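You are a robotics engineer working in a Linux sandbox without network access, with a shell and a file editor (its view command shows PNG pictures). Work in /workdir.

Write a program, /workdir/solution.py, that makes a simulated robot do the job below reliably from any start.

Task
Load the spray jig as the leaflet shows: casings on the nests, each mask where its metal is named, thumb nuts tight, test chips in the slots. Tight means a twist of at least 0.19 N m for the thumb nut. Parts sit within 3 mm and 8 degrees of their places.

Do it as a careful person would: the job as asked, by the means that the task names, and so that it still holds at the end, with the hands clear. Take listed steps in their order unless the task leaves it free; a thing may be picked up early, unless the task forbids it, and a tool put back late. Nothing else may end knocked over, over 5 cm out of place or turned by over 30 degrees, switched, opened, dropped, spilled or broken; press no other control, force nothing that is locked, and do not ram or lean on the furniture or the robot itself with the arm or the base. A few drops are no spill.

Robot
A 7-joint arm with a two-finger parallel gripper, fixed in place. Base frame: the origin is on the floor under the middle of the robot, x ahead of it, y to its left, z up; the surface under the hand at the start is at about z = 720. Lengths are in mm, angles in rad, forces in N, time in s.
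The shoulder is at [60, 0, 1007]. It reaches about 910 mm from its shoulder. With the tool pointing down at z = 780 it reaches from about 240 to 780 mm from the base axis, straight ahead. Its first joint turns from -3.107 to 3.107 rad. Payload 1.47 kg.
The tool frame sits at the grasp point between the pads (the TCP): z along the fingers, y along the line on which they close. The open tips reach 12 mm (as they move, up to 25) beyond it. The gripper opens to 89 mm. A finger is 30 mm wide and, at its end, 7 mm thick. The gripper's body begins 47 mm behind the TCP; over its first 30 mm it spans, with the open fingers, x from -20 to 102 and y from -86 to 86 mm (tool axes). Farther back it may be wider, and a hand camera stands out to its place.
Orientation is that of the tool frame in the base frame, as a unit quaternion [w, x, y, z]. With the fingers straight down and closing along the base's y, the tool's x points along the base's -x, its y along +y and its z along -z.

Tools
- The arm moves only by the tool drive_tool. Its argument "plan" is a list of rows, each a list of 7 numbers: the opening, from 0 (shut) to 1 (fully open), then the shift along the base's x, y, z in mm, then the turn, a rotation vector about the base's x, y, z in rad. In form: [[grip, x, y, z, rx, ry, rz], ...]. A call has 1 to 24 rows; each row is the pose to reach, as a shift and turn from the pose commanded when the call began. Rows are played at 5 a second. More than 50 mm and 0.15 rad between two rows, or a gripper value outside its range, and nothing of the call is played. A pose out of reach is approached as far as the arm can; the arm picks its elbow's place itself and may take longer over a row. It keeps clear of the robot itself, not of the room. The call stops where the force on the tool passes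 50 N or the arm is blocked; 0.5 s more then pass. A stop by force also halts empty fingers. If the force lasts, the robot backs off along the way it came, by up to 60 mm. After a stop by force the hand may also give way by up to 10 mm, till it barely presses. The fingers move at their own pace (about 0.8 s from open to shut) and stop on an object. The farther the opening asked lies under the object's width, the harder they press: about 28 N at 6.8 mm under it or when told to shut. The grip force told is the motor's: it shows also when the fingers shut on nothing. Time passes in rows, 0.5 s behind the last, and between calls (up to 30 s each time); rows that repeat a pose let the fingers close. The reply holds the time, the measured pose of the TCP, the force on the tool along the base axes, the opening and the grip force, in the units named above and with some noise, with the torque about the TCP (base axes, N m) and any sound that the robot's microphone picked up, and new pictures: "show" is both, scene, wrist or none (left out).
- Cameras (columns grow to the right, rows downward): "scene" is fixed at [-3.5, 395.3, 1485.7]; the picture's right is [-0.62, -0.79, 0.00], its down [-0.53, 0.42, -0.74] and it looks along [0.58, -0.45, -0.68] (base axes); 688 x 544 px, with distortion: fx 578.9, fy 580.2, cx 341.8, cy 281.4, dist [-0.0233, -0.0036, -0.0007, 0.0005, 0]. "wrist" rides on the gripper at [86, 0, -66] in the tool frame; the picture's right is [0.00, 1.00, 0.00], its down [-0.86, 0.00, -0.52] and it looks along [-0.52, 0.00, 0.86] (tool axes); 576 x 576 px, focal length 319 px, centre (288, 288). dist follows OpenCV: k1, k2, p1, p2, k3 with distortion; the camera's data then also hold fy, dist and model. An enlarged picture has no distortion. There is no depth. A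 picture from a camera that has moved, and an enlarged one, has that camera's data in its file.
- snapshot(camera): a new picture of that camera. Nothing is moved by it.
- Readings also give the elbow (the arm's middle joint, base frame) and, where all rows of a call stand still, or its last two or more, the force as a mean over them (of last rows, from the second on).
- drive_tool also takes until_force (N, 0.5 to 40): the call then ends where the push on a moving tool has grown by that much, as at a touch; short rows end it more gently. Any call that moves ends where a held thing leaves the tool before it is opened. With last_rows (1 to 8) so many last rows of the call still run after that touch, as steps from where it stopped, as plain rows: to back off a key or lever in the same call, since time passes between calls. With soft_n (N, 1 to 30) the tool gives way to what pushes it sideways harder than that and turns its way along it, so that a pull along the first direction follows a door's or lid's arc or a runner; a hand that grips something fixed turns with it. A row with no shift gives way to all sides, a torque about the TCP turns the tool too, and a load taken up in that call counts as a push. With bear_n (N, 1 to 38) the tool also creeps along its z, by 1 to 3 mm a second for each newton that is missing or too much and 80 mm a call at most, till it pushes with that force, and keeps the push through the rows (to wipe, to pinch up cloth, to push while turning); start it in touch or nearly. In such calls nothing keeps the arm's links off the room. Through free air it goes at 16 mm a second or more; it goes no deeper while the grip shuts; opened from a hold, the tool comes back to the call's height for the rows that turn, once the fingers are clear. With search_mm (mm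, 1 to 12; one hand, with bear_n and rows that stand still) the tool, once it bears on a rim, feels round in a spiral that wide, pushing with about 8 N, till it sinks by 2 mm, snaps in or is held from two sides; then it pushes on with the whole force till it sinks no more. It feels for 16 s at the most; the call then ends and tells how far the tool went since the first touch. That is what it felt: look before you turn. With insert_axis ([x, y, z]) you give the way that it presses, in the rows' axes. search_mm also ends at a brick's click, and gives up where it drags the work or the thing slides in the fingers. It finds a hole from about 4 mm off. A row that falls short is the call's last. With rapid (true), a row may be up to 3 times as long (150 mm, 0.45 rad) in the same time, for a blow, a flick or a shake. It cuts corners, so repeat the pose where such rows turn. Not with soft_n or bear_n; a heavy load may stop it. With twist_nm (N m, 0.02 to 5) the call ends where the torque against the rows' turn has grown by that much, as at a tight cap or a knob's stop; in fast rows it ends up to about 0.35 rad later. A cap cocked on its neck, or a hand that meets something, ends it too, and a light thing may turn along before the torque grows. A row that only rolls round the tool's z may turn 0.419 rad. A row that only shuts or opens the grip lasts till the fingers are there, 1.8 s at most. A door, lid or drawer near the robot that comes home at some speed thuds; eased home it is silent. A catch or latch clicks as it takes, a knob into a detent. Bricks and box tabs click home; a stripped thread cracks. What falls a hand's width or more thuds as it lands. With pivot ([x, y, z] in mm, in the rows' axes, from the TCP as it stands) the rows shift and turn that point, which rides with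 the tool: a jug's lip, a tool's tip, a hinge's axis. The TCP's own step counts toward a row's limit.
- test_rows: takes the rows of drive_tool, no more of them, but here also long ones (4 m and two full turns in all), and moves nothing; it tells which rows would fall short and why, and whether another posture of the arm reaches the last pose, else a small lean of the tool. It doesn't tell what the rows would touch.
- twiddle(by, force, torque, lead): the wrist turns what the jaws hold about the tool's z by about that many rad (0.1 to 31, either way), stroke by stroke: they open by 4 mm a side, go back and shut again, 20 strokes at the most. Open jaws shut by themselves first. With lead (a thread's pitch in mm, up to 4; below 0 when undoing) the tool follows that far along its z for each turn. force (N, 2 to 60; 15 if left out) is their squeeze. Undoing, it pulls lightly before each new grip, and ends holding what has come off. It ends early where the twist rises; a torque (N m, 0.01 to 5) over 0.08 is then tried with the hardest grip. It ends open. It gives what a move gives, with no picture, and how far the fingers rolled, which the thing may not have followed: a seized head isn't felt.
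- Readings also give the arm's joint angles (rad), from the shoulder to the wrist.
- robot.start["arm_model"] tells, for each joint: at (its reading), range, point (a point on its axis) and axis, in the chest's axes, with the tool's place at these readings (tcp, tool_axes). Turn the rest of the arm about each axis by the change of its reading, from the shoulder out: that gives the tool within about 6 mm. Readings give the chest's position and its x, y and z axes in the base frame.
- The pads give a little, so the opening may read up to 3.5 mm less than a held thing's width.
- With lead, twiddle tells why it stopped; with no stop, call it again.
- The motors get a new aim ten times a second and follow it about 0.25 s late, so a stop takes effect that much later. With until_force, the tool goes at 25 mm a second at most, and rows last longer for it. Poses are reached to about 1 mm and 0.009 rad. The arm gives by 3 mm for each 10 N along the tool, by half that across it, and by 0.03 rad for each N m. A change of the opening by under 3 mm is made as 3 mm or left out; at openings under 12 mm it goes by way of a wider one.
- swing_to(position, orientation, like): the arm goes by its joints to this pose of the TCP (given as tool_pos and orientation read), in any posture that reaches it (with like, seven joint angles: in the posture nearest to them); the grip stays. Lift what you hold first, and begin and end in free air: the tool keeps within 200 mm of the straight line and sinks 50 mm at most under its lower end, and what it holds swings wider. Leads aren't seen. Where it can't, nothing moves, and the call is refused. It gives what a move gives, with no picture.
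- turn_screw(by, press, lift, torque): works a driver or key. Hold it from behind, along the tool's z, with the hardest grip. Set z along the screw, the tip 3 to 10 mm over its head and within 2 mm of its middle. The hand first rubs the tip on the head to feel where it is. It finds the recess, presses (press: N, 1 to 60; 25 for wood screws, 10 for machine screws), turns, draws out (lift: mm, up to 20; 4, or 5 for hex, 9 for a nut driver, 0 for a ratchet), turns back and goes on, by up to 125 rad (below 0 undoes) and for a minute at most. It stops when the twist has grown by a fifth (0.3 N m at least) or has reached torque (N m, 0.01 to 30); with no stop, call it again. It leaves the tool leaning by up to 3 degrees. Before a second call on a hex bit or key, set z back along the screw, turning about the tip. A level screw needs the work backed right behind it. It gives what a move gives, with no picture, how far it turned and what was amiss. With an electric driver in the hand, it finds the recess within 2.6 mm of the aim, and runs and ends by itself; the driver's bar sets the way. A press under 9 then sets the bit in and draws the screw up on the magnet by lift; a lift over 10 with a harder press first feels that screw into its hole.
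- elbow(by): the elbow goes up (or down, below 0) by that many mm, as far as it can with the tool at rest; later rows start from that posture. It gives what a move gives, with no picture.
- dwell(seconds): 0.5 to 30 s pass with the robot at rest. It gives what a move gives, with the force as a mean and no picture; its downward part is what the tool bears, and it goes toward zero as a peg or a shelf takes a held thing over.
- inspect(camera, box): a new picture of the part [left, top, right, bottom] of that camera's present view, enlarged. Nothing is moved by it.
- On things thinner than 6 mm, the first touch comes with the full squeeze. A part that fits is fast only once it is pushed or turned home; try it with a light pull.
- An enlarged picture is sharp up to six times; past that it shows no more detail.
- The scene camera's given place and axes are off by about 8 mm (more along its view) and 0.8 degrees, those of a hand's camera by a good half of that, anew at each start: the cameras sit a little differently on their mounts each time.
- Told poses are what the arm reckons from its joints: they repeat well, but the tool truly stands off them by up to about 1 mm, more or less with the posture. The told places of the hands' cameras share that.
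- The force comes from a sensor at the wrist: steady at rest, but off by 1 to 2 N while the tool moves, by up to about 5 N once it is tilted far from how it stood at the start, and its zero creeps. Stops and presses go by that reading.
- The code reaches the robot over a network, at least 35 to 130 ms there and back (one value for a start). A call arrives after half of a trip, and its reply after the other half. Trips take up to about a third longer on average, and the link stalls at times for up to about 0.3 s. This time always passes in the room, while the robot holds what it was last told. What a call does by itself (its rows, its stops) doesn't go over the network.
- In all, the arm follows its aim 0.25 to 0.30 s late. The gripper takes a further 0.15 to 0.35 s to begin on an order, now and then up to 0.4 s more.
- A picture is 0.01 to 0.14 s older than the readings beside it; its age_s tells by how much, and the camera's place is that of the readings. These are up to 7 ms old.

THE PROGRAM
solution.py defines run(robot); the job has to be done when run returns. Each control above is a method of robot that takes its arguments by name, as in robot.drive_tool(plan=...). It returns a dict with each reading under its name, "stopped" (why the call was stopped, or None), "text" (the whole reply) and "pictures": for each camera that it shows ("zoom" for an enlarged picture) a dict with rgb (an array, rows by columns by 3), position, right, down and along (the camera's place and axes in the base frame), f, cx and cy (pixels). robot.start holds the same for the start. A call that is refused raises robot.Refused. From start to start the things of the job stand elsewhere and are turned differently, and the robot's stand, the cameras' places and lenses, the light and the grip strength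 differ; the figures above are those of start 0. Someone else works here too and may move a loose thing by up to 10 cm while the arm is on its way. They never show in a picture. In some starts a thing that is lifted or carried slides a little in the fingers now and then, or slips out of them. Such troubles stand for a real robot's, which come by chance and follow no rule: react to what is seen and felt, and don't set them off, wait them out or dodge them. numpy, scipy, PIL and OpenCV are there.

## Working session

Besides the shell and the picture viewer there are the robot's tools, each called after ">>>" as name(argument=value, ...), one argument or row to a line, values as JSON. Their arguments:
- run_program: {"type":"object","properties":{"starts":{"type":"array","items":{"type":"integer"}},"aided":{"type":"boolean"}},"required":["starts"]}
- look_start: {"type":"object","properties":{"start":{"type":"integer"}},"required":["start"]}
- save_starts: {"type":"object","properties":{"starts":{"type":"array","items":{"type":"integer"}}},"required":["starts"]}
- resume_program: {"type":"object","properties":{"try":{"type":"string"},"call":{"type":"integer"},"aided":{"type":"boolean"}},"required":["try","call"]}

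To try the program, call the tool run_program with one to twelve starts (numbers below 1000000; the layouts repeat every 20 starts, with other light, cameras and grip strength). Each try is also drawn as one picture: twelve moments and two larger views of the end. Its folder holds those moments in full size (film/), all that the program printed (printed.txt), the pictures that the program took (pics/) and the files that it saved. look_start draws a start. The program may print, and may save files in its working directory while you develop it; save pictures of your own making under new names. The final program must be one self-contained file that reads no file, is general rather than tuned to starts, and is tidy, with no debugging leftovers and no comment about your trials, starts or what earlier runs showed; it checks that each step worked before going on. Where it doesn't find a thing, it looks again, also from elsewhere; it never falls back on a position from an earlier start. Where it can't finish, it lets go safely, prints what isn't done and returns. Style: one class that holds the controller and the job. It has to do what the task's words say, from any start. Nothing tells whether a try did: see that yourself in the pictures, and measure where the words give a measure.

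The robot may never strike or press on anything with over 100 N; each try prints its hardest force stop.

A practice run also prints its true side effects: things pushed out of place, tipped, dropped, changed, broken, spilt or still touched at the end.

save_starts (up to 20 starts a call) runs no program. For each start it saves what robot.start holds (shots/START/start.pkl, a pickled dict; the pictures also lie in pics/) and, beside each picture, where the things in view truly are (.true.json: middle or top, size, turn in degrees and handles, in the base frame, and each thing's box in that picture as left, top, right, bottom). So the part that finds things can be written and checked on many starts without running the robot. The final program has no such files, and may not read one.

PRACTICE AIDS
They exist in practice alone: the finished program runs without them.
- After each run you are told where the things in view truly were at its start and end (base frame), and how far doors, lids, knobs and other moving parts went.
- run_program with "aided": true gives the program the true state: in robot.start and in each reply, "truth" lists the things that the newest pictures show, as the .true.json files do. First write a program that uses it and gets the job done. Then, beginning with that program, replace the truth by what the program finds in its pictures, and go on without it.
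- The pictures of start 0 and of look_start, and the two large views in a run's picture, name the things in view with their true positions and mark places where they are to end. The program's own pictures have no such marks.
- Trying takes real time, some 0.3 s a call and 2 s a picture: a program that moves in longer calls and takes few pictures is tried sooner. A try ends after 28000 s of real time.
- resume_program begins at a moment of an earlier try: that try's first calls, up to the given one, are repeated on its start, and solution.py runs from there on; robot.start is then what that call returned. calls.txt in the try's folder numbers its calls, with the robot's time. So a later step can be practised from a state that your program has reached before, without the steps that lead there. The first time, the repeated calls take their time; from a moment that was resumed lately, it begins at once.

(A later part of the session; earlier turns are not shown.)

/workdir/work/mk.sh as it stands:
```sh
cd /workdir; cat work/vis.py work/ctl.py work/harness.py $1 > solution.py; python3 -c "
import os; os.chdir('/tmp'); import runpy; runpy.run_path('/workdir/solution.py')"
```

```bash
cd /workdir; sed -n 800,1160p work/ctl.py
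```

```text
    def free_spots(self, part, count=4):
        """Spots on the mat with room for the part and the hand, the handiest first."""
        low, high, edge = self.mat.min(axis=0), self.mat.max(axis=0), np.array([35, 35, 0])
        spots, around = lattice(low + edge, high - edge, 12), lattice(low - edge, high + edge, 6)
        taken = around[self.height_map(2, but=part)(around) > self.level + 1]
        room = KDTree(taken).query(spots)[0] - part.kind.radius
        span = norm(spots[:, :2] - self.shoulder[:2], axis=1)
        cost = norm(spots - part.pose[:3, 3], axis=1) + 4 * (np.abs(span - 560) - 60).clip(0)
        cost += 4 * (70 - room).clip(0) + 40 * (30 - room).clip(0)
        chosen = []
        for spot in spots[np.argsort(cost)]:
            if len(chosen) < count and all(norm(spot - other) > 90 for other in chosen):
                chosen.append(spot * (1, 1, 0) + self.level * Z)
        return chosen

    def stopovers(self, part):
        """Places where a part may be set down to be gripped anew, grouped as its rests are."""
        kind, spots = part.kind, self.free_spots(part)
        groups = [[make_goal(make_seat(kind, None, resting(kind, down, yaw, spot)), np.eye(4),
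                             0.3 * rank + 1.2 * (np.abs(down).max() < 0.99))
                   for rank, spot in enumerate(spots) for down in downs
                   for yaw in np.arange(12) * np.pi / 6] for downs in kind.rests]
        groups[0] += [make_goal(seat, turn) for seat in self.holder_seats
                      if kind is CHIP and not self.part_on(seat) for turn in kind.turns]
        return groups

    def staleness(self, tools):
        """A cost for tool poses in which a grip or a push has been tried before."""
        gaps = (tools[..., None, :, :] - np.reshape(self.tried, (-1, 4, 4))) / (0.5, 0.5, 0.5, 20)
        return 0.5 * np.exp(-(gaps ** 2).sum(axis=(-2, -1))).sum(axis=-1) ** 2

    def plan(self, part, seats):
        """The easiest grip on a part that also serves for putting it on a seat, or on the way to one."""
        final = [make_goal(seat, turn, -norm(pose_of(seat)[:2, 3]) / 500)
                 for seat in seats for turn in part.kind.turns]
        groups = [final, *self.stopovers(part)]
        for limit, (rank, goals) in product(PLAN_LIMITS, enumerate(groups)):
            plan = self.best_plan(part, part.pose, goals, limit, sum(groups[:rank], []))
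            if plan:
                return plan
        self.push_clear(part)
        self.lose(part, f"the {part.kind.name} had to be pushed clear to be gripped")

    def best_plan(self, part, start, goals, limit, onward=None):
        """The easiest way, costing less than the limit, to take a part from the pose start to one
        of the goals, or None. With onward, there has to be a way from that goal to one of these."""
        holds = holds_on(part.kind, start)
        if not (holds and goals):
            return None
        picks = np.array([tool for _, tool in holds])
        puts = np.array([goal.pose @ inv(start) for goal in goals])[None] @ picks[:, None]
        extras = 0.05 * np.abs(wrapped(heading_of(puts) - heading_of(picks)[:, None]))
        extras += [goal.cost for goal in goals] + self.staleness(picks)[:, None]
        extras += [[(norm(hold.centre[:2]) / 28) ** 2] for hold, _ in holds]
        screwed = np.array([goal.seat.kind is NUT and goal.seat.base is self.jig for goal in goals])
        extras[screwed & (puts[..., 2, 2] > -np.cos(0.045))] = np.inf
        rolled = np.array([on_its_nose(part.kind, goal.pose) for goal in goals])
        extras[rolled & (np.abs(puts[..., 2, 1]) > 0.12)] = np.inf
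        costs = self.strain(picks)[:, None] + self.strain(puts) + extras
        height, exact = self.height_map(2, but=part), self.height_map(0, but=part)
        # A chip may lie flat, and is then taken with the finger tips pressed to the ground.
        gap = -0.8 if part.kind is CHIP else 1.7

        @lru_cache(None)
        def bites_at(pick):
            hold, tool = holds[pick]
            return clear_bites(bites(hold, tool, start), hold.width, ROOM_TO_GRIP, tool, height, gap)

        @lru_cache(None)
        def leads_on(goal):
            # The way on needs cost to spare, as the part will not lie quite as planned.
            return not onward or rolled[goal] or self.best_plan(part, goals[goal].pose, onward, limit - 0.7)

        best, least = None, limit
        for pick, goal in zip(*np.unravel_index(np.argsort(costs, axis=None), costs.shape)):
            if costs[pick, goal] >= least:
                break
            hold, ends = holds[pick][0], np.array([picks[pick], puts[pick, goal]])
            usable = [bite for bite in bites_at(pick) if not (screwed[goal] and bite.shift[0])]
            for bite in clear_bites(usable, hold.width, ROOM_TO_LET_GO, ends[1], exact, abs(gap))[:1]:
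                cost = extras[pick, goal] + bite.cost + self.strain(ends @ pose(bite.shift)).sum()
                if cost < least and leads_on(goal):
                    least = cost
                    best = SimpleNamespace(width=hold.width, centre=hold.centre, goal=goals[goal],
                                           inside=inv(ends[0] @ pose(bite.shift)) @ start)
        return best

    # ------------------------------------------------------------ picking and putting

    def pick(self, part, plan):
        tool = part.pose @ inv(plan.inside)
        back = unit(Z - tool[:3, 1] * tool[2, 1])
        self.opening = plan.width + ROOM_TO_GRIP
        self.travel(nudged(tool, 42 * back))
        self.see_again(part, self.look())
        tool = part.pose @ inv(plan.inside)
        self.tried.append(nudged(tool, apply(part.pose, plan.centre) - tool[:3, 3]))
        self.move(nudged(tool, 30 * back))
        self.feel_to(nudged(tool, 5 * back), 5)
        # A flat part is taken with the finger tips down on what it lies on.
        beyond = 4 * lies_flat(part)
        if self.feel_to(nudged(tool, -beyond * back)) > 1.7 * beyond + 2.5:
            self.lose(part, f"the fingers met something beside the {part.kind.name}")
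        self.jaws(plan.width - 9)
        if abs(self.reading["opening"] - plan.width + 0.5) > 3:
            self.jaws(plan.width + ROOM_TO_GRIP)
            self.lose(part, f"the fingers did not close on the {part.kind.name}")
        inside = inv(self.tool) @ part.pose
        inside[1, 3] = plan.inside[1, 3]
        self.held = SimpleNamespace(part=part, width=plan.width, centre=plan.centre, inside=inside)
        part.seat = None
        if part.kind is NUT and min(part.pose[2, 2], -tool[2, 2]) > 0.99:
            self.grip_narrowest(plan.width)
        if self.feel_to(nudged(self.aim, 8 * Z), force=9) > 5 and self.reading["stopped"]:
            self.held = None
            self.lose(part, f"the {part.kind.name} is stuck")

    def grip_narrowest(self, width):
        """A knurl is not quite round, and sits steadiest in the jaws where it is narrowest."""
        height, cloud = self.height_map(2, but=self.held.part), hand_points(width + ROOM_TO_GRIP)
        for _ in range(2):
            turned = nudged(self.aim, turn=0.26 * Z)
            if self.reading["opening"] < width - 1.4 or self.lowest(turned, cloud, height) > turned[2, 3]:
                return
            self.jaws(width + ROOM_TO_GRIP)
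            self.move(turned)
            self.jaws(width - 9)

    def plan_push(self, part):
        """Where the shut fingers start, and their shift, to push a part into the open; or None."""
        height, cloud, tip = self.height_map(1, but=part), hand_points(0), reach_of_tips(0)
        centre, points = part.pose[:3, 3], apply(part.pose, part.kind.points)
        body = apply(part.pose, part.kind.body) - centre
        bottom, top = points[:, 2].min(), points[:, 2].max()
        core = centre + (points - centre) * (0.7, 0.7, 1)
        crowded, refuge = self.height_map(part.kind.radius + 15, but=part), self.free_spots(part, 1)[0]
        best, least = None, np.inf
        for angle in heading_of(self.jig.pose) + np.arange(16) * np.pi / 8:
            way, side, steps = towards(angle), towards(angle + np.pi / 2), np.arange(20, 130, 5)
            crowding = np.abs(crowded(centre + steps[:, None] * way) - self.level)
            length = steps[np.argmin(crowding + steps / 20)]
            snag = max((height(core + step * way) - bottom).max() for step in range(10, length, 5))
            toll = max(snag, 0) / 2 + crowding.min() / 10
            toll += (length + norm(centre + length * way - refuge)) / 100
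            for turn, aside in product(range(4), range(-30, 31, 3)):
                half_length, half_width = (7, 15) if turn % 2 else (15, 7)
                met = body[np.abs(body @ side - aside) < half_width - 2]
                if not len(met) or toll + abs(aside) / 8 > least:
                    continue
                behind = half_length + 5 - (met @ way).min()
                tool = hand_pose(centre - behind * way + aside * side, angle + turn * np.pi / 2, 0)
                z = max(self.lowest(nudged(tool, step * way), cloud, height)
                        for step in range(0, length + 6, 5))
                tool[2, 3] = max(z + 1.5, bottom + 1 + tip)
                bite = top - tool[2, 3] + tip
                cost = toll + self.strain(tool) + self.strain(nudged(tool, length * way)) + abs(aside) / 8
                cost += max(6 - bite, 0) + 20 * (bite < 0.5) + 3 * self.staleness(tool)
                if cost < least:
                    best, least = (tool, (length + 5) * way), cost
        return best

    def push_clear(self, part):
        """Move a part that cannot be gripped where it lies."""
        push = self.plan_push(part)
        if not push:
            return
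        tool, shift = push
        self.tried.append(tool)
        self.opening = 0.0
        self.travel(nudged(tool, 40 * Z))
        self.feel_to(nudged(tool, 5 * Z), 5)
        self.feel_to(nudged(tool, -5 * lies_flat(part) * Z))
        start = self.tool
        self.feel_to(nudged(self.aim, shift), 4, force=8)
        # It is sought part of the way along, as it may have been left behind.
        part.pose = nudged(part.pose, 0.65 * (self.tool - start)[:3, 3])
        self.move(nudged(self.aim, Z - 3 * unit(shift)))

    def see_again(self, part, view):
        """Measure a part from close by, and notice if it or one beside it has been moved."""
        kind = CHIP_HEAD if part.seat and part.kind is CHIP else part.kind
        guesses = [nudged(part.pose, turn=yaw * Z) for yaw in (0, -0.12, 0.12)]
        _, guess = scan(view, kind, guesses, 4)[0]
        # Only a large part's size tells its distance.
        spread = (3, 3, kind.radius > 40, 0, 0, 0.1)
        fits = [refine([view], kind, start, spread, 2) for start in (part.pose, guess)]
        found, score = max(fits, key=lambda entry: entry[1])
        if score < (0.5 if part.inspected or part.seat else part.kind.sure - 0.06):
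            self.lose(part, f"the {part.kind.name} is not as it was")
        if not (part.inspected or part.seat) and self.mishaps:
            turned = refine([view], kind, found @ TURNED_OVER, spread, 2)
            better = evidence([view], kind, *turned) > evidence([view], kind, found, score)
            if (kind is NUT and score < 0.87) or (better and turned[1] > 0.85):
                self.lose(part, f"the {part.kind.name} may be upside down")
        part.pose = found
        for other in [other for other in self.parts if other is not part and not other.seat]:
            uv = project(view, apply(other.pose, other.kind.points))
            shown = sample(view.clear, uv[None], cv2.BORDER_CONSTANT).all()
            if shown and scan(view, other.kind, [other.pose], 4)[0][0] < 0.3:
                self.lose(other, f"a {other.kind.name} has been moved")

    def put(self, seat, turn):
        """Carry the held part to a seat, lower it in by feel, let go and see that it sits."""
        held, part = self.held, self.held.part
        self.carry(pose_of(seat) @ turn @ inv(held.inside))
        hover, correction = self.aim, np.zeros(3)
        for offset in SEARCH_PATTERN:
            seen = self.see_in_hand()
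            if seat.base:
                self.follow(seat.base, self.look())
            tool = pose_of(seat) @ turn @ inv(held.inside)
            tool = nudged(tool, apply(pose(correction, heading_of(tool) * Z), (*offset, 0)))
            if seat.base and not (seen and self.can_seat(seat, tool)):
                raise RuntimeError(f"the {part.kind.name} has shifted in the fingers")
            self.move(nudged(tool, max(hover[2, 3] - tool[2, 3], seat.depth + 6) * Z), 12)
            if self.lower_in(seat, tool) or not seat.base:
                break
            if part.kind is CHIP:
                # The camera errs most along its line of sight. Where the rim was met tells how much.
                sight = (self.tool @ self.mount - pose_of(seat))[:3, 3]
                early = np.clip(self.tool[2, 3] - tool[2, 3] - seat.depth, -0.5, 3)
                correction = (correction + early * sight * (1, 1, 0) / sight[2]) / 2
            self.move(nudged(self.aim, (hover[2, 3] - self.aim[2, 3]) * Z), 8)
        else:
            raise RuntimeError(f"the {part.kind.name} does not go into its place")
        if on_its_nose(part.kind, pose_of(seat)):
            self.roll_over()
        part.pose, part.seat, part.inspected = pose_of(seat) @ turn, seat if seat.base else None, False
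        self.held, seat.done = None, part.kind is not NUT
        if part.kind is NUT and part.seat:
            self.screw_down(part)
            return
        self.let_go(held.width)
        if not part.seat:
            self.lose(part, f"the {part.kind.name} was set down to be gripped anew")
        if not self.sits(part, self.look()):
            self.lose(part, f"the {part.kind.name} does not sit right")

    def can_seat(self, seat, tool):
        """Whether the hand fits in, with the part as it now lies in the fingers."""
        held = self.held
        lowest = self.lowest(tool, hand_points(held.width + 2), self.height_map(0, but=held.part))
        return np.isfinite(self.strain(tool)) and lowest < tool[2, 3] + 0.25 * seat.depth

    def lower_in(self, seat, tool):
        """Lower the held part by feel. Tells whether it went all the way into its seat."""
        home = tool[2, 3] + max(0.25 * seat.depth, 2.5)
        self.feel_to(nudged(tool, (seat.depth + 3) * Z), 5)
        self.feel_to(nudged(tool, -2.5 * Z), 0.7 if seat.kind is NUT else 1.5)
        if home < self.tool[2, 3] < tool[2, 3] + seat.depth - 1.5:
            self.drive([self.aim] * 8, soft_n=1, bear_n=8)
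            self.drive([self.aim] * 4, bear_n=2.5)
        if seat.kind is NUT and seat.base:
            # A nut sinks too little onto its stud for the height to tell; the thread has to.
            return self.tool[2, 3] < home + 2.5 and self.catch_thread(pose_of(seat))
        return self.tool[2, 3] < home

    def roll_over(self):
        """Right a casing that was picked up upside down and now stands on its nose. Pressed on
        the mat and drawn towards its open side, it pivots between the pads."""
        self.jaws(self.held.width - 4)
        start, placed = self.aim, self.tool @ self.held.inside
        pivot = pose(apply(placed, self.held.centre))
        way, upright = -unit(placed[:3, 2] * (1, 1, 0)), np.cross(start[:3, 2], -Z)
        rows = []
        for share in np.linspace(-0.2, 1, 18).clip(0):
            sink = 4 + 20 * max(share - 0.6, 0)
            rows.append(nudged(pivot, 40 * share * way - sink * Z, share * upright) @ inv(pivot) @ start)
        self.drive(rows)

    def let_go(self, width):
        self.jaws(max(self.opening, width + ROOM_TO_LET_GO))
        self.move(nudged(self.aim, 45 * unit(Z - self.aim[:3, 1] * self.aim[2, 1])), 15)

    def set_aside(self):
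        """Set the held part down on a free spot, as nearly upright as the hand can manage."""
        held, part = self.held, self.held.part
        part.pose = self.tool @ held.inside
        height, cloud = self.height_map(2, but=part), hand_points(held.width + ROOM_TO_LET_GO)
        as_it_is = nudged(self.tool, (self.free_spots(part, 1)[0] - part.pose[:3, 3]) * (1, 1, 0))
        options = [(30.0, as_it_is)]
        for rank, goals in enumerate(self.stopovers(part)):
            for goal in goals:
                tool = goal.pose @ inv(held.inside)
                plain = not (goal.seat.base or on_its_nose(part.kind, goal.pose))
                if plain and np.isfinite(self.strain(tool)):
                    fall = max(self.lowest(tool, cloud, height) - tool[2, 3], 0)
                    options.append((fall + self.strain(tool) + goal.cost + 8 * rank, tool))
        _, tool = min(options, key=lambda option: option[0])
        try:
            self.carry(tool)
        except RuntimeError:
            # If the arm cannot get there, the part is lowered where it is.
            if not self.held:
                raise
        fall = apply(self.tool @ held.inside, part.kind.points)[:, 2].min() - self.level
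        self.feel_to(nudged(self.aim, -(fall + MAT_THICKNESS + 4) * Z))
        part.pose = self.tool @ held.inside
        self.parts = [other for other in self.parts if other is not part]
        self.held, self.astray = None, part
        self.let_go(held.width)

    # ------------------------------------------------------------ the thumb nuts

    def catch_thread(self, stud):
        """Press the nut on its stud and start it. A light pull tells whether it has caught."""
        self.drive([self.aim] * 5, soft_n=1, bear_n=4)
        self.drive([stud @ pose(turn=-angle * Z) @ inv(stud) @ self.aim for angle in np.arange(1, 9) / 10],
                   soft_n=1, bear_n=4)
        caught = self.feel_to(nudged(self.aim, 5 * Z), 0.6, force=8) > 3
        if not caught:
            self.move(stud @ pose(turn=0.8 * Z) @ inv(stud) @ self.aim)
        return caught

    def screw_down(self, part):
        """Run a nut down its stud and tighten it."""
        height = pose_of(part.seat)[2, 3] - THREAD_RUN + reach_of_tips(NUT_WIDTH)
        tool = hand_pose((*part.pose[:2, 3], height), self.bearing(part.pose), 0)
        self.jaws(NUT_WIDTH + ROOM_TO_GRIP)
        if norm((self.tool - tool)[:2, 3]) > 15 or self.tool[2, 3] > height + 20:
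            self.travel(nudged(tool, 30 * Z))
            self.feel_to(tool, 4)
            if self.reading["stopped"]:
                self.lose(part, "the fingers met something beside the thumb nut")
        twists = list(FINAL_TWISTS)
        for _ in range(4 + len(twists)):
            self.move(hand_pose(tool[:3, 3], heading_of(self.aim), 0), 5)
            self.reading = self.robot.twiddle(by=25, torque=0.15, lead=1.0)
            self.aim, self.opening = self.tool, self.reading["opening"]
            if self.opening < NUT_WIDTH - 5 or not twists:
                break
            if self.reading["stopped"]:
                self.move(nudged(tool, (self.aim - tool)[:3, 3] * (1, 1, 0)), 5)
                if self.tighten(twists.pop(0)):
                    self.let_go(NUT_WIDTH)
                    part.pose = nudged(pose_of(part.seat), -THREAD_RUN * Z)
                    part.seat.done = self.sits(part, self.look())
                    break
        if not part.seat.done:
            self.lose(part, "the thumb nut did not screw down")

    def tighten(self, twist):
        """Turn the nut on slowly with the hardest grip. Tells whether it resisted with this
        twist twice, each time from a fresh grip."""
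        for _ in range(2):
            self.jaws(0)
            gripped = abs(self.reading["opening"] - NUT_WIDTH) < 4
            if gripped:
                self.drive([nudged(self.aim, turn=-0.04 * row * Z) for row in range(1, 21)], twist_nm=twist)
            resisted = gripped and "torque" in (self.reading["stopped"] or "")
            self.jaws(NUT_WIDTH + ROOM_TO_GRIP)
            if not resisted:
                return False
        return True


def run(robot):
    JigLoader(robot).run()
```

```bash
cd /workdir; ls; ls runs 2>/dev/null | tail -20; diff work/ctl_046.py work/ctl.py
```

```text
pics
runs
shots
solution.py
start0
work
045_start57
045_start58
045_start59
046_start60
046_start61
046_start62
046_start63
046_start64
046_start65
046_start66
046_start67
046_start68
046_start69
046_start70
046_start71
047_start130
047_start131
047_start132
047_start133
048_start72
712c712,719
<         guesses, ground, support = all_ways(kind, spot), views[0].ground, self.height_map(2)
---
>         ground, support = views[0].ground, self.height_map(2)
>         ways = all_ways(kind, spot)
> 
>         def sightings(view, rise):
>             # Seen edge on, a chip would match any pair of lines.
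>             gaze = unit(spot - view.camera[:3, 3])
>             guesses = [nudged(way, rise * Z) for way in ways if kind is not CHIP or abs(way[:3, 1] @ gaze) > 0.5]
>             return [sunk_in(view, guess) for _, guess in scan(view, kind, guesses, SEARCH_REACH)[:40]]
731,732c738,740
<         trials = [sunk_in(view, guess) for view in views
<                   for _, guess in scan(view, kind, guesses, SEARCH_REACH)[:40]]
---
>         # Over the jig, a part may lie as high as on top of a mask.
>         rises = (0, 25) if self.over_jig(pose(spot), SEARCH_REACH) else (0,)
>         trials = [trial for view, rise in product(views, rises) for trial in sightings(view, rise)]
1045,1047c1053,1056
<         if self.tool[2, 3] > home:
<             return False
<         return seat.kind is not NUT or not seat.base or self.catch_thread(pose_of(seat))
---
>         if seat.kind is NUT and seat.base:
>             # A nut sinks too little onto its stud for the height to tell; the thread has to.
>             return self.tool[2, 3] < home + 2.5 and self.catch_thread(pose_of(seat))
>         return self.tool[2, 3] < home
```

```bash
cd /workdir; ls runs/048_start72; cat runs/048_start72/printed.txt; sed -n 335,380p runs/048_start72/calls.txt | cut -c1-330
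```

```text
calls.txt
film
film.png
pics
printed.txt
solution.py
Trying again: the thumb nut did not screw down
Trying again: the thumb nut had to be pushed clear to be gripped
Trying again: the thumb nut was set down to be gripped anew
Trying again: the thumb nut was set down to be gripped anew
The jig is loaded.
335 696.7 s drive_tool
336 697.9 s drive_tool
337 702.6 s drive_tool
338 704.4 s drive_tool
339 705.5 s drive_tool
340 707.0 s drive_tool
341 708.4 s drive_tool
342 710.6 s drive_tool
343 713.3 s drive_tool
344 713.4 s snapshot
345 717.7 s drive_tool
346 717.8 s snapshot
347 720.9 s drive_tool
348 721.0 s snapshot
349 727.2 s drive_tool
350 727.4 s snapshot
351 730.2 s drive_tool
352 730.3 s snapshot
353 731.4 s drive_tool
354 733.0 s drive_tool
355 734.3 s drive_tool
356 736.3 s drive_tool
357 737.9 s drive_tool
358 739.2 s drive_tool
359 741.3 s drive_tool
360 742.3 s drive_tool
361 743.6 s drive_tool
362 744.6 s drive_tool
363 744.8 s inspect
364 745.9 s drive_tool
365 746.8 s drive_tool
366 749.0 s drive_tool
367 750.4 s drive_tool
368 751.9 s drive_tool
369 753.3 s drive_tool
370 754.4 s drive_tool
371 756.0 s drive_tool
372 757.7 s drive_tool
373 757.8 s snapshot
374 762.1 s drive_tool
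375 762.2 s snapshot
376 765.5 s drive_tool
377 765.6 s snapshot
378 772.6 s drive_tool
379 772.7 s snapshot
380 775.6 s drive_tool
```

```bash
cd /workdir; grep -n twiddle runs/048_start72/calls.txt; ls runs/048_start72/pics | grep png | tr '\n' ' '; sed -n 280,336p runs/048_start72/calls.txt | cut -c1-100 | paste - - -
```

```text
264:264 446.6 s twiddle
266:266 510.3 s twiddle
268:268 545.4 s twiddle
274:274 570.3 s twiddle
323:323 659.5 s twiddle
439:439 928.5 s twiddle
441:441 991.2 s twiddle
443:443 1025.9 s twiddle
482:482 1149.4 s twiddle
484:484 1212.2 s twiddle
486:486 1247.0 s twiddle
492:492 1272.7 s twiddle
000_scene.png 000_wrist.png 006_wrist.png 009_wrist.png 011_wrist.png 014_wrist.png 016_wrist.png 019_wrist.png 021_wrist.png 024_wrist.png 026_wrist.png 028_wrist.png 031_wrist.png 035_wrist.png 051_zoom.png 052_wrist.png 059_wrist.png 064_wrist.png 080_zoom.png 081_wrist.png 088_wrist.png 093_wrist.png 109_zoom.png 110_wrist.png 117_wrist.png 120_wrist.png 136_zoom.png 137_wrist.png 144_wrist.png 148_wrist.png 161_zoom.png 162_wrist.png 169_wrist.png 173_wrist.png 188_zoom.png 189_wrist.png 195_wrist.png 199_wrist.png 204_wrist.png 214_zoom.png 215_wrist.png 222_wrist.png 226_wrist.png 240_zoom.png 241_wrist.png 248_wrist.png 252_wrist.png 266_zoom.png 267_wrist.png 274_wrist.png 276_wrist.png 279_wrist.png 292_zoom.png 293_wrist.png 327_wrist.png 330_wrist.png 347_zoom.png 348_wrist.png 357_zoom.png 358_wrist.png 373_wrist.png 375_wrist.png 378_wrist.png 391_wrist.png 393_wrist.png 395_wrist.png 397_wrist.png 399_wrist.png 410_zoom.png 421_wrist.png 423_wrist.png 425_wrist.png 427_wrist.png 430_wrist.png 440_zoom.png 450_wrist.png 452_wrist.png 454_wrist.png 456_wrist.png 459_wrist.png 479_zoom.png 480_wrist.png 505_wrist.png 509_wrist.png 525_zoom.png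 526_wrist.png 558_wrist.png 560_wrist.png 562_wrist.png 576_zoom.png 577_wrist.png 583_wrist.png 586_wrist.png 600_zoom.png 601_wrist.png 607_wrist.png 609_wrist.png 280 580.9 s drive_tool	281 582.4 s drive_tool	282 583.5 s drive_tool
283 584.9 s drive_tool	284 585.0 s snapshot	285 587.3 s drive_tool
286 588.3 s drive_tool	287 588.4 s snapshot	288 589.5 s drive_tool
289 591.4 s drive_tool	290 592.6 s drive_tool	291 594.9 s drive_tool
292 596.6 s drive_tool	293 597.8 s drive_tool	294 599.9 s drive_tool
295 601.5 s drive_tool	296 602.9 s drive_tool	297 604.2 s drive_tool
298 605.6 s drive_tool	299 608.1 s drive_tool	300 609.1 s drive_tool
301 610.5 s drive_tool	302 611.6 s drive_tool	303 611.7 s inspect
304 611.9 s snapshot	305 613.2 s drive_tool	306 614.3 s drive_tool
307 616.3 s drive_tool	308 618.0 s drive_tool	309 620.2 s drive_tool
310 622.7 s drive_tool	311 624.8 s drive_tool	312 625.8 s drive_tool
313 625.9 s inspect	314 626.1 s snapshot	315 627.4 s drive_tool
316 628.4 s drive_tool	317 630.1 s drive_tool	318 631.8 s drive_tool
319 634.0 s drive_tool	320 636.5 s drive_tool	321 637.9 s drive_tool
322 639.2 s drive_tool	323 659.5 s twiddle	324 661.0 s drive_tool
325 662.2 s drive_tool	326 664.3 s drive_tool	327 666.8 s drive_tool
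328 666.9 s snapshot	329 671.2 s drive_tool	330 671.3 s snapshot
331 674.6 s drive_tool	332 674.7 s snapshot	333 693.4 s drive_tool
334 694.4 s drive_tool	335 696.7 s drive_tool	336 697.9 s drive_tool
```

```bash
cd /workdir; cat work/harness.py | head -150; cat work/ev.sh; cat work/h_lim.py; cat work/res.sh
```

```text
# ======== DEV HARNESS
import pickle, time, traceback, sys, os
np.set_printoptions(precision=2, suppress=True, linewidth=200)
_LOG = open('log.txt', 'w'); _META = []
def _pp(T): return np.r_[T[:3, 3], np.degrees(Rotation.from_matrix(T[:3, :3]).as_euler('xyz'))].round(1)
def _log(*a): _LOG.write(' '.join(str(x) for x in a) + '\n'); _LOG.flush()
_print = print
def print(*a):
    _log('##', *a)
    if not (globals().get('QUIET') and str(a[0]).startswith('Trying')): _print(*a)
_FITS = []
_refine = refine
def refine(views, kind, start, spread, reach=2.5, axes=None):
    r = _refine(views, kind, start, spread, reach, axes); _FITS.append((kind.name, start, r[0], r[1], [getattr(v, 'n', None) for v in views])); return r
_EV = []; _EP = []; _evidence = evidence
def evidence(views, kind, placed, score): _EV.append(float(score)); _EP.append(placed); return _evidence(views, kind, placed, score)
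def _wrap(name, after):
    f = getattr(JigLoader, name)
    def g(self, *a, **k):
        n = len(_FITS); before = self.held.inside.copy() if self.held else None
        try: r = f(self, *a, **k)
        except Exception as e:
            if not isinstance(e, (RuntimeError, KeyboardInterrupt, _R.Refused)) and not getattr(e, 'logged', 0): _log(traceback.format_exc()); _print(traceback.format_exc()[-300:]); e.logged = 1
            if name == 'see_again': _log('  see_again failed', [round(x[3], 2) for x in _FITS[n:]])
            raise
        msg = after(self, a, r, _FITS[n:], before)
        if msg is not None: _log(f'{self.reading["clock"]:.0f}/{_R.n} {name}', *msg)
        return r
    setattr(JigLoader, name, g)
def _d(a, b): return np.r_[(b - a)[:3, 3], np.degrees(turn_of(b @ inv(a)))].round(2)
def _sc(F): return np.array([x[3] for x in F])
_wrap('drive', lambda s, a, r, F, b: None if r or s.reading['stopped'] else ('SHORT', _d(a[0][-1], s.tool), s.reading['joint angles'], s.reading['contact_force'], s.reading['text'][:160].replace('\n', ' | ')))
_wrap('check_jig', lambda s, a, r, F, b: (s.reading['joint angles'],))

_wrap('catch_thread', lambda s, a, r, F, b: (r, _d(a[0], s.tool), s.reading['contact_force']))
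_wrap('push_clear', lambda s, a, r, F, b: (_pp(a[0].pose), _pp(s.tool)))
_wrap('calibrate', lambda s, a, r, F, b: (r, s.jig and _pp(s.jig.pose), _pp(s.mount), [x.kind.name[:3] for x in s.seats if 'mask' in x.kind.name]))
_wrap('take_stock', lambda s, a, r, F, b: (*['%s:%.0f,%.0f,%.0f' % (p.kind.name[:3], *_pp(p.pose)[[0, 1, 5]]) for p in s.parts if not s.is_loaded(p)], _sc(F[:20])))
_wrap('plan', lambda s, a, r, F, b: (a[0].kind.name, _pp(a[0].pose), '->', _pp(r.goal.pose), 'stop %d' % (r.goal.seat.base is not s.jig), r.width, r.centre, 'in', r.inside[:3, 3].round(1), 'head/lean', [(round(float(heading_of(T)), 2), round(float(np.arcsin(T[2, 0])), 2)) for T in (a[0].pose @ inv(r.inside), r.goal.pose @ inv(r.inside))]))
_wrap('see_again', lambda s, a, r, F, b: (_d(F[0][1], a[0].pose), _sc(F)))
_wrap('pick', lambda s, a, r, F, b: ('op', s.reading['opening'], s.reading['gripper_force'], 'err', _d(a[1].inside, s.held.inside)))
_wrap('see_in_hand', lambda s, a, r, F, b: (_d(b, s.held.inside), _sc(F)))
_wrap('follow', lambda s, a, r, F, b: (_d(F[0][1], a[0].pose), _sc(F)[[0, _sc(F).argmax()]]))
_wrap('sits', lambda s, a, r, F, b: (r, _d(F[0][1], F[0][2]), _sc(F)))
_wrap('feel_to', lambda s, a, r, F, b: (_d(a[0], s.tool)[:3], s.reading['contact_force']) if s.reading['stopped'] else None)
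_wrap('identify', lambda s, a, r, F, b: (a[1].name, a[2].round(), None if r is None else _pp(r), np.array(sorted({round(x, 2) for x in _EV[-29:]})[::-1][:6])))
_wrap('lower_in', lambda s, a, r, F, b: (r, _d(a[1], s.tool)[:3], s.reading['contact_force']))
_wrap('laid_to_rest', lambda s, a, r, F, b: (_pp(r), _sc(F)))
_wrap('search_near', lambda s, a, r, F, b: (a[0].name, r, r and (_pp(s.parts[-1].pose), s.parts[-1].seat is not None)))
_wrap('tighten', lambda s, a, r, F, b: (r, _pp(s.tool), s.reading['opening']))
_wrap('roll_over', lambda s, a, r, F, b: (_pp(s.tool), s.reading['contact_force'], s.reading['opening'], s.reading['joint angles']))
_wrap('set_aside', lambda s, a, r, F, b: (_pp(s.astray.pose),))
def _look(s, a, r, F, b):
    r.n = _R.n; _META.append(dict(n=_R.n, tool=s.tool, camera=r.camera, f=r.f, centre=r.centre, opening=s.reading['opening'], zoom=bool(a), parts=[(p.kind.name, p.pose) for p in s.parts], jig=s.jig and s.jig.pose))
_wrap('look', _look)
class _Robot:
    def __init__(s, r): s.r = r; s.n = 0; s.q = None; s.start = r.start; s.Refused = r.Refused
    def __getattr__(s, name):
        def call(**k):
            try: r = getattr(s.r, name)(**k)
            except s.Refused as e: _log('REFUSED', name, s.q, e); raise
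            s.n += 1
            if name == 'swing_to': _log(f'{r["clock"]:.0f}/{s.n} swing', s.q, '->', r['joint angles'])
            s.q = r.get('joint angles')
            if name == 'twiddle': _log(f'{r["clock"]:.0f}/{s.n} twiddle', r['tool_pos'], r.get('fingers rolled'), r.get('strokes'), r['contact_force'], 'q7', r['joint angles'][6], 'op', r['opening'], r['stopped'])
            elif 'twist_nm' in k: _log('  twist', k['twist_nm'], r['opening'], r['gripper_force'], r['ft_torque'][2], (r['stopped'] or '')[:70])
            elif r.get('stopped') and 'until_force' not in k: _log('STOP', r['tool_pos'], r['contact_force'], r['stopped'])
            if 'sound' in r and r['sound']: _log('sound', r['sound'])
            return r
        return call
_KINDS = {k.name: k for k in (CASING, *MASKS, NUT, CHIP, HOLDER, JIG)}
class _P(pickle.Pickler):
    def persistent_id(s, o): return next((n for n, k in _KINDS.items() if k is o), None)
class _U(pickle.Unpickler):
    def persistent_load(s, n): return _KINDS[n]
def _saving(name):
    f = getattr(JigLoader, name)
    def g(self, *a):
        _P(open(f'state{_R.n}.pkl', 'wb')).dump({k: v for k, v in vars(self).items() if k not in ('robot', 'reading', 'bare') and not callable(v)}); _log('@', _R.n, name)
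        return f(self, *a)
    setattr(JigLoader, name, g)
_saving('transfer'); _saving('recover')
def run(robot):
    global _R
    _R = _Robot(robot); t = time.process_time()
    if 'STATE' in globals():
        import io, base64
        j = JigLoader.__new__(JigLoader); vars(j).update(_U(io.BytesIO(base64.b64decode(STATE))).load()); j.bare = []; j.tried = list(vars(j).get('tried', [])); j.robot = _R; _R.n = STATE_N; j.reading = robot.start
        _R.start = _R.drive_tool(plan=[[min(j.opening / 89, 1), 0, 0, 0, 0, 0, 0]], show='wrist'); j.reading = _R.start; j.find_mat = j.find_jig = lambda: None
        def once(): del j.take_stock
        j.take_stock = once
    else: j = JigLoader(_R)
    if 'HOOK' in globals(): HOOK(j)
    j.run(); _log('cpu', round(time.process_time() - t))
    pickle.dump((_META, _FITS), open('meta.pkl', 'wb'))
for d in "$@"; do echo "== $d"; grep -E "FORCED|##|roll_over|push_clear|SHORT|STOP|swing|set_aside|REFUSED|identify.*None|plan.*stop 1|lower_in False" runs/$d/log.txt | sed 's/  */ /g; s/Trying again: //' | cut -c1-${W:-190}; done
def HOOK(j):
    global MOST_MISHAPS
    j.mishaps = 0; MOST_MISHAPS = 7
    put = j.put; n0 = sum(s.done for s in j.seats)
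    def put2(seat, turn):
        put(seat, turn)
        if sum(s.done for s in j.seats) >= n0 + globals().get('STEPS', 1): raise KeyboardInterrupt
    def work(w=j.work):
        try: w()
        except KeyboardInterrupt: print('step done')
    j.put, j.work = put2, work
# usage: res.sh RUN CALL [extra]
cd /workdir; python3 -c "
import base64; print('STATE_N = $2\nSTATE =', repr(base64.b64encode(open('runs/$1/state$2.pkl','rb').read())))" > work/_state.py; [ -n "$3" ] && cat $3 >> work/_state.py; sh work/mk.sh work/_state.py
```

```bash
cd /workdir; sed -n 250,266p runs/048_start72/calls.txt | paste - - -; for d in runs/04[3-6]_start*; do grep -B3 -A1 " catch_thread" $d/log.txt | grep -E "catch_thread|lower_in" | sed "s/  */ /g; s|^|${d#runs/} |" | cut -c1-140; done | grep catch_thread | awk '{print}' | head -130
```

```text
250 363.0 s drive_tool	251 364.9 s drive_tool	252 367.0 s drive_tool
253 368.0 s drive_tool	254 368.1 s inspect	255 368.3 s snapshot
256 369.5 s drive_tool	257 370.6 s drive_tool	258 372.7 s drive_tool
259 374.3 s drive_tool	260 376.6 s drive_tool	261 379.0 s drive_tool
262 380.9 s drive_tool	263 382.0 s drive_tool	264 446.6 s twiddle
265 447.6 s drive_tool	266 510.3 s twiddle	
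045_start50 496/310 catch_thread True [ -1.16 -0.43 19.26 -137.4 114.48 -2.69] [3.7, -2.5, -3.2]
045_start50 712/350 catch_thread True [ -0.78 -0.26 20.26 -154.31 90.44 -0.18] [5.7, -1.5, -3.8]
045_start50 926/390 catch_thread True [ -0.31 -0.36 20.02 156.23 -87.77 -0.54] [5.5, -1.8, -2.7]
045_start51 434/286 catch_thread True [ -1.09 0.56 21.36 -142.31 108.7 -2.33] [3.6, -1.8, -2.3]
045_start51 790/409 catch_thread True [ -0.09 -0.18 21.67 158.32 -85.16 0.54] [0.0, -1.2, 1.0]
045_start51 1030/458 catch_thread True [ -0.05 0.15 21.51 156.93 -87.22 -0.36] [1.2, -0.4, 0.7]
045_start52 353/254 catch_thread True [ 0.28 -0.03 20.5 -138.64 114.8 0.18] [4.6, -1.6, -4.0]
045_start52 567/294 catch_thread True [ -0.04 -0.35 21.52 -152.18 94.61 -1.43] [2.8, 0.0, -0.8]
045_start52 783/334 catch_thread True [ 0.72 0.07 21.65 -151.89 95.95 0.54] [3.6, 0.4, -0.6]
045_start53 382/261 catch_thread True [ 0.6 -0.14 19.21 140.86 -110.55 -3.22] [4.4, -2.7, -3.2]
045_start53 626/310 catch_thread True [ -0.43 0.26 18.99 154.68 -91.84 -0.36] [3.6, -2.4, -2.6]
045_start53 873/359 catch_thread True [ 0.44 0.54 19.61 153.78 -90.64 -1.78] [3.5, 0.6, -3.4]
045_start54 392/264 catch_thread True [ -0.06 0.21 20.99 141.96 -109.54 -0.36] [1.3, -0.3, 0.6]
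045_start54 611/304 catch_thread True [ 0.68 0.98 23.64 153.45 -93.42 0.9 ] [0.5, 0.6, 0.2]
045_start54 832/344 catch_thread True [ 0.31 0.3 22.4 -152.77 93.01 -0.9 ] [4.9, 1.0, -3.0]
045_start55 385/277 catch_thread True [ -0.98 0.45 17.53 -138.73 113.22 -2.69] [3.7, -1.4, -5.4]
045_start55 648/332 catch_thread True [ 1.01 0.36 22.17 -153.89 92.48 -0. ] [3.2, 0.0, -2.4]
045_start55 887/381 catch_thread True [ 1.23 -1.11 22.24 155.48 -90.23 1.44] [5.7, 0.6, -3.1]
045_start56 452/305 catch_thread True [ -0.18 0.21 19.77 140.22 -111.21 -0.18] [0.5, 0.0, 0.3]
045_start56 671/348 catch_thread True [ -0.4 0.77 19.18 152.96 -93.8 0.54] [6.3, -1.5, -4.1]
045_start56 985/450 catch_thread True [ -0.52 -0.13 20.89 153.69 -93.69 -0.72] [4.4, -1.8, -4.5]
045_start57 406/268 catch_thread True [ -0.37 0.55 19.84 -139.13 113.29 -0.72] [5.2, -2.3, -3.4]
045_start57 624/308 catch_thread True [ -0.09 0.78 20.01 152.51 -93.21 -1.25] [-0.5, 0.3, -1.5]
045_start57 847/351 catch_thread True [ -1.1 0.41 20.13 -153.72 92.54 -0.9 ] [4.6, -0.9, -5.4]
045_start58 446/286 catch_thread True [ -0.81 -0.47 21.14 -137.15 113.9 0.52] [1.3, -0.9, 0.2]
045_start58 697/338 catch_thread True [ -0.69 0.53 21.74 -154.25 91.88 -0.36] [0.8, -0.6, -0.2]
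045_start58 915/378 catch_thread True [ -0.61 0.3 20.56 -152.14 95.11 -1.08] [5.3, 0.7, -3.7]
045_start59 443/303 catch_thread True [ -0.03 -0.49 20. 140.11 -112.61 -1.98] [0.9, -1.1, 1.0]
045_start59 663/346 catch_thread True [ -0.21 0.35 16.37 -152.37 94.97 -0.36] [-0.9, -1.5, 0.6]
045_start59 889/392 catch_thread True [ -0.14 0.34 19.39 152.66 -92.08 -0.18] [-1.2, -0.8, 0.0]
046_start60 378/261 catch_thread True [ -0.15 0.58 20.15 142.18 -108.88 -0.54] [3.5, -2.5, -3.8]
046_start60 608/307 catch_thread True [ 0.78 -0.61 20.86 -154.46 91.3 -1.44] [-0.2, 0.2, -0.1]
046_start60 825/347 catch_thread True [ 0.25 0.37 21.58 -153.87 92.74 -0. ] [6.0, 0.6, -4.8]
046_start61 382/264 catch_thread True [ -0.28 0.23 19.75 140.91 -110.15 -0.72] [4.2, -1.3, -4.2]
046_start61 606/310 catch_thread True [ -0.8 0.23 19.48 -154.33 91.74 -1.26] [1.6, 0.1, 0.2]
046_start61 833/356 catch_thread True [ -0.43 -0.32 19.14 -157. 85.19 -1.25] [4.6, -0.7, -3.5]
046_start62 392/265 catch_thread True [ -0.58 2.45 19.36 139.93 -112.12 0. ] [1.7, 0.0, 0.7]
046_start62 642/317 catch_thread True [ -0.16 -0.12 19.74 157.26 -86.16 0. ] [1.3, 0.0, 0.2]
046_start62 865/364 catch_thread True [ -1.19 0.24 18.72 -154.92 89.36 -1.25] [4.6, -1.1, -3.1]
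046_start63 400/267 catch_thread True [ -0.58 0.5 20.18 -141.93 110.14 -0.9 ] [5.1, -2.3, -3.6]
046_start63 634/313 catch_thread True [ -0.42 0.19 21.7 156.33 -88.98 -0.36] [4.7, -1.7, -3.4]
046_start63 869/359 catch_thread True [ -0.22 0.76 20.34 155.53 -89.25 -0.18] [1.0, 0.3, 0.6]
046_start64 392/260 catch_thread True [ 0.06 0.37 19.1 139.96 -112.46 -0.54] [4.2, -0.7, -2.3]
046_start64 617/303 catch_thread True [ -0.08 -0.34 20.46 153.73 -91.86 0. ] [4.7, -1.5, -4.1]
046_start64 843/346 catch_thread True [ -1.39 -0.63 23.26 153.52 -93.53 0.36] [-1.0, -0.8, -1.1]
046_start65 495/333 catch_thread True [ -0.61 -1.01 18.91 -137.64 113.86 0.18] [4.2, -3.4, -3.4]
046_start65 715/376 catch_thread True [ -0.76 0.99 19.78 152.94 -92.73 -0.18] [6.7, -2.2, -5.0]
046_start65 956/425 catch_thread True [ -0.27 1.36 18.88 151.34 -95.73 -1.25] [4.4, -0.9, -5.6]
046_start66 400/281 catch_thread True [ 0.11 -0.31 19.38 141.26 -111. -1.44] [1.3, -1.2, 0.9]
046_start66 614/324 catch_thread True [ -0.09 -0.4 21.13 -153.73 93.17 1.62] [3.2, -1.2, -5.3]
046_start66 832/364 catch_thread True [ 0.01 0.36 19.52 155.58 -89.82 -1.98] [3.0, -0.4, -3.2]
046_start67 385/266 catch_thread True [ -0.55 -0.9 21.36 -137.6 114.97 1.26] [5.0, -2.6, -3.6]
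046_start67 628/315 catch_thread True [ -1.12 1.11 20.8 -151.94 94.13 -0.18] [5.7, -0.3, -2.8]
046_start67 849/355 catch_thread True [ -0.04 0.12 20.9 153.06 -94.08 -0.18] [0.4, 0.4, 0.7]
046_start68 377/259 catch_thread True [ -1.38 0.19 19.75 -136.71 115.67 -1.25] [5.4, -3.0, -2.8]
046_start68 593/299 catch_thread True [ -0.7 1.29 20.05 152.63 -95.19 -0.54] [6.7, -0.4, -4.6]
046_start68 811/339 catch_thread True [ -0.85 -0.42 18.54 -150.88 95.82 1.25] [3.9, -0.7, -5.6]
046_start69 365/261 catch_thread True [ 0.79 0.13 22.21 142.88 -107.57 -1.25] [5.7, -2.0, -4.1]
046_start69 720/409 catch_thread True [ -0.28 -0.41 21.3 -163.61 72.82 0. ] [1.3, 0.1, -0.2]
046_start69 932/449 catch_thread True [ -0.07 0.84 20.94 155.5 -88.81 -1.25] [5.2, 0.4, -3.4]
046_start70 389/277 catch_thread True [ -0.09 0.06 19.3 138.78 -113.89 -1.98] [0.8, -1.0, 0.1]
046_start70 606/320 catch_thread True [ -1.57 1.03 18.15 -153.45 91.65 -1.25] [-1.5, 1.8, 0.1]
046_start70 845/369 catch_thread True [ -0.38 -0.38 19.1 -154.98 90.86 0.9 ] [5.8, -1.2, -4.8]
046_start71 354/258 catch_thread True [ -1. -1.12 20.54 -138.05 114.79 1.08] [4.5, -2.4, -3.6]
046_start71 573/301 catch_thread True [ -0.64 -0.13 21.68 -154.17 92.01 0.54] [2.7, -0.9, -2.5]
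046_start71 809/348 catch_thread False [ -0.03 -0.05 24.41 176.95 -28.28 1.44] [0.2, 1.0, -0.2]
046_start71 823/358 catch_thread False [ -0.39 -0.48 24.04 177.11 -28.04 0.72] [0.0, 0.8, -0.3]
046_start71 837/368 catch_thread False [ 0.19 -0.38 23.71 177.32 -28.13 1.08] [0.0, 0.9, -0.6]
046_start71 849/377 catch_thread True [ -1.29 1.3 20.68 152.34 -95.01 0.72] [1.4, 1.2, -0.2]grep: runs/043_start48/log.txt: No such file or directory
grep: runs/044_start48/log.txt: No such file or directory
```

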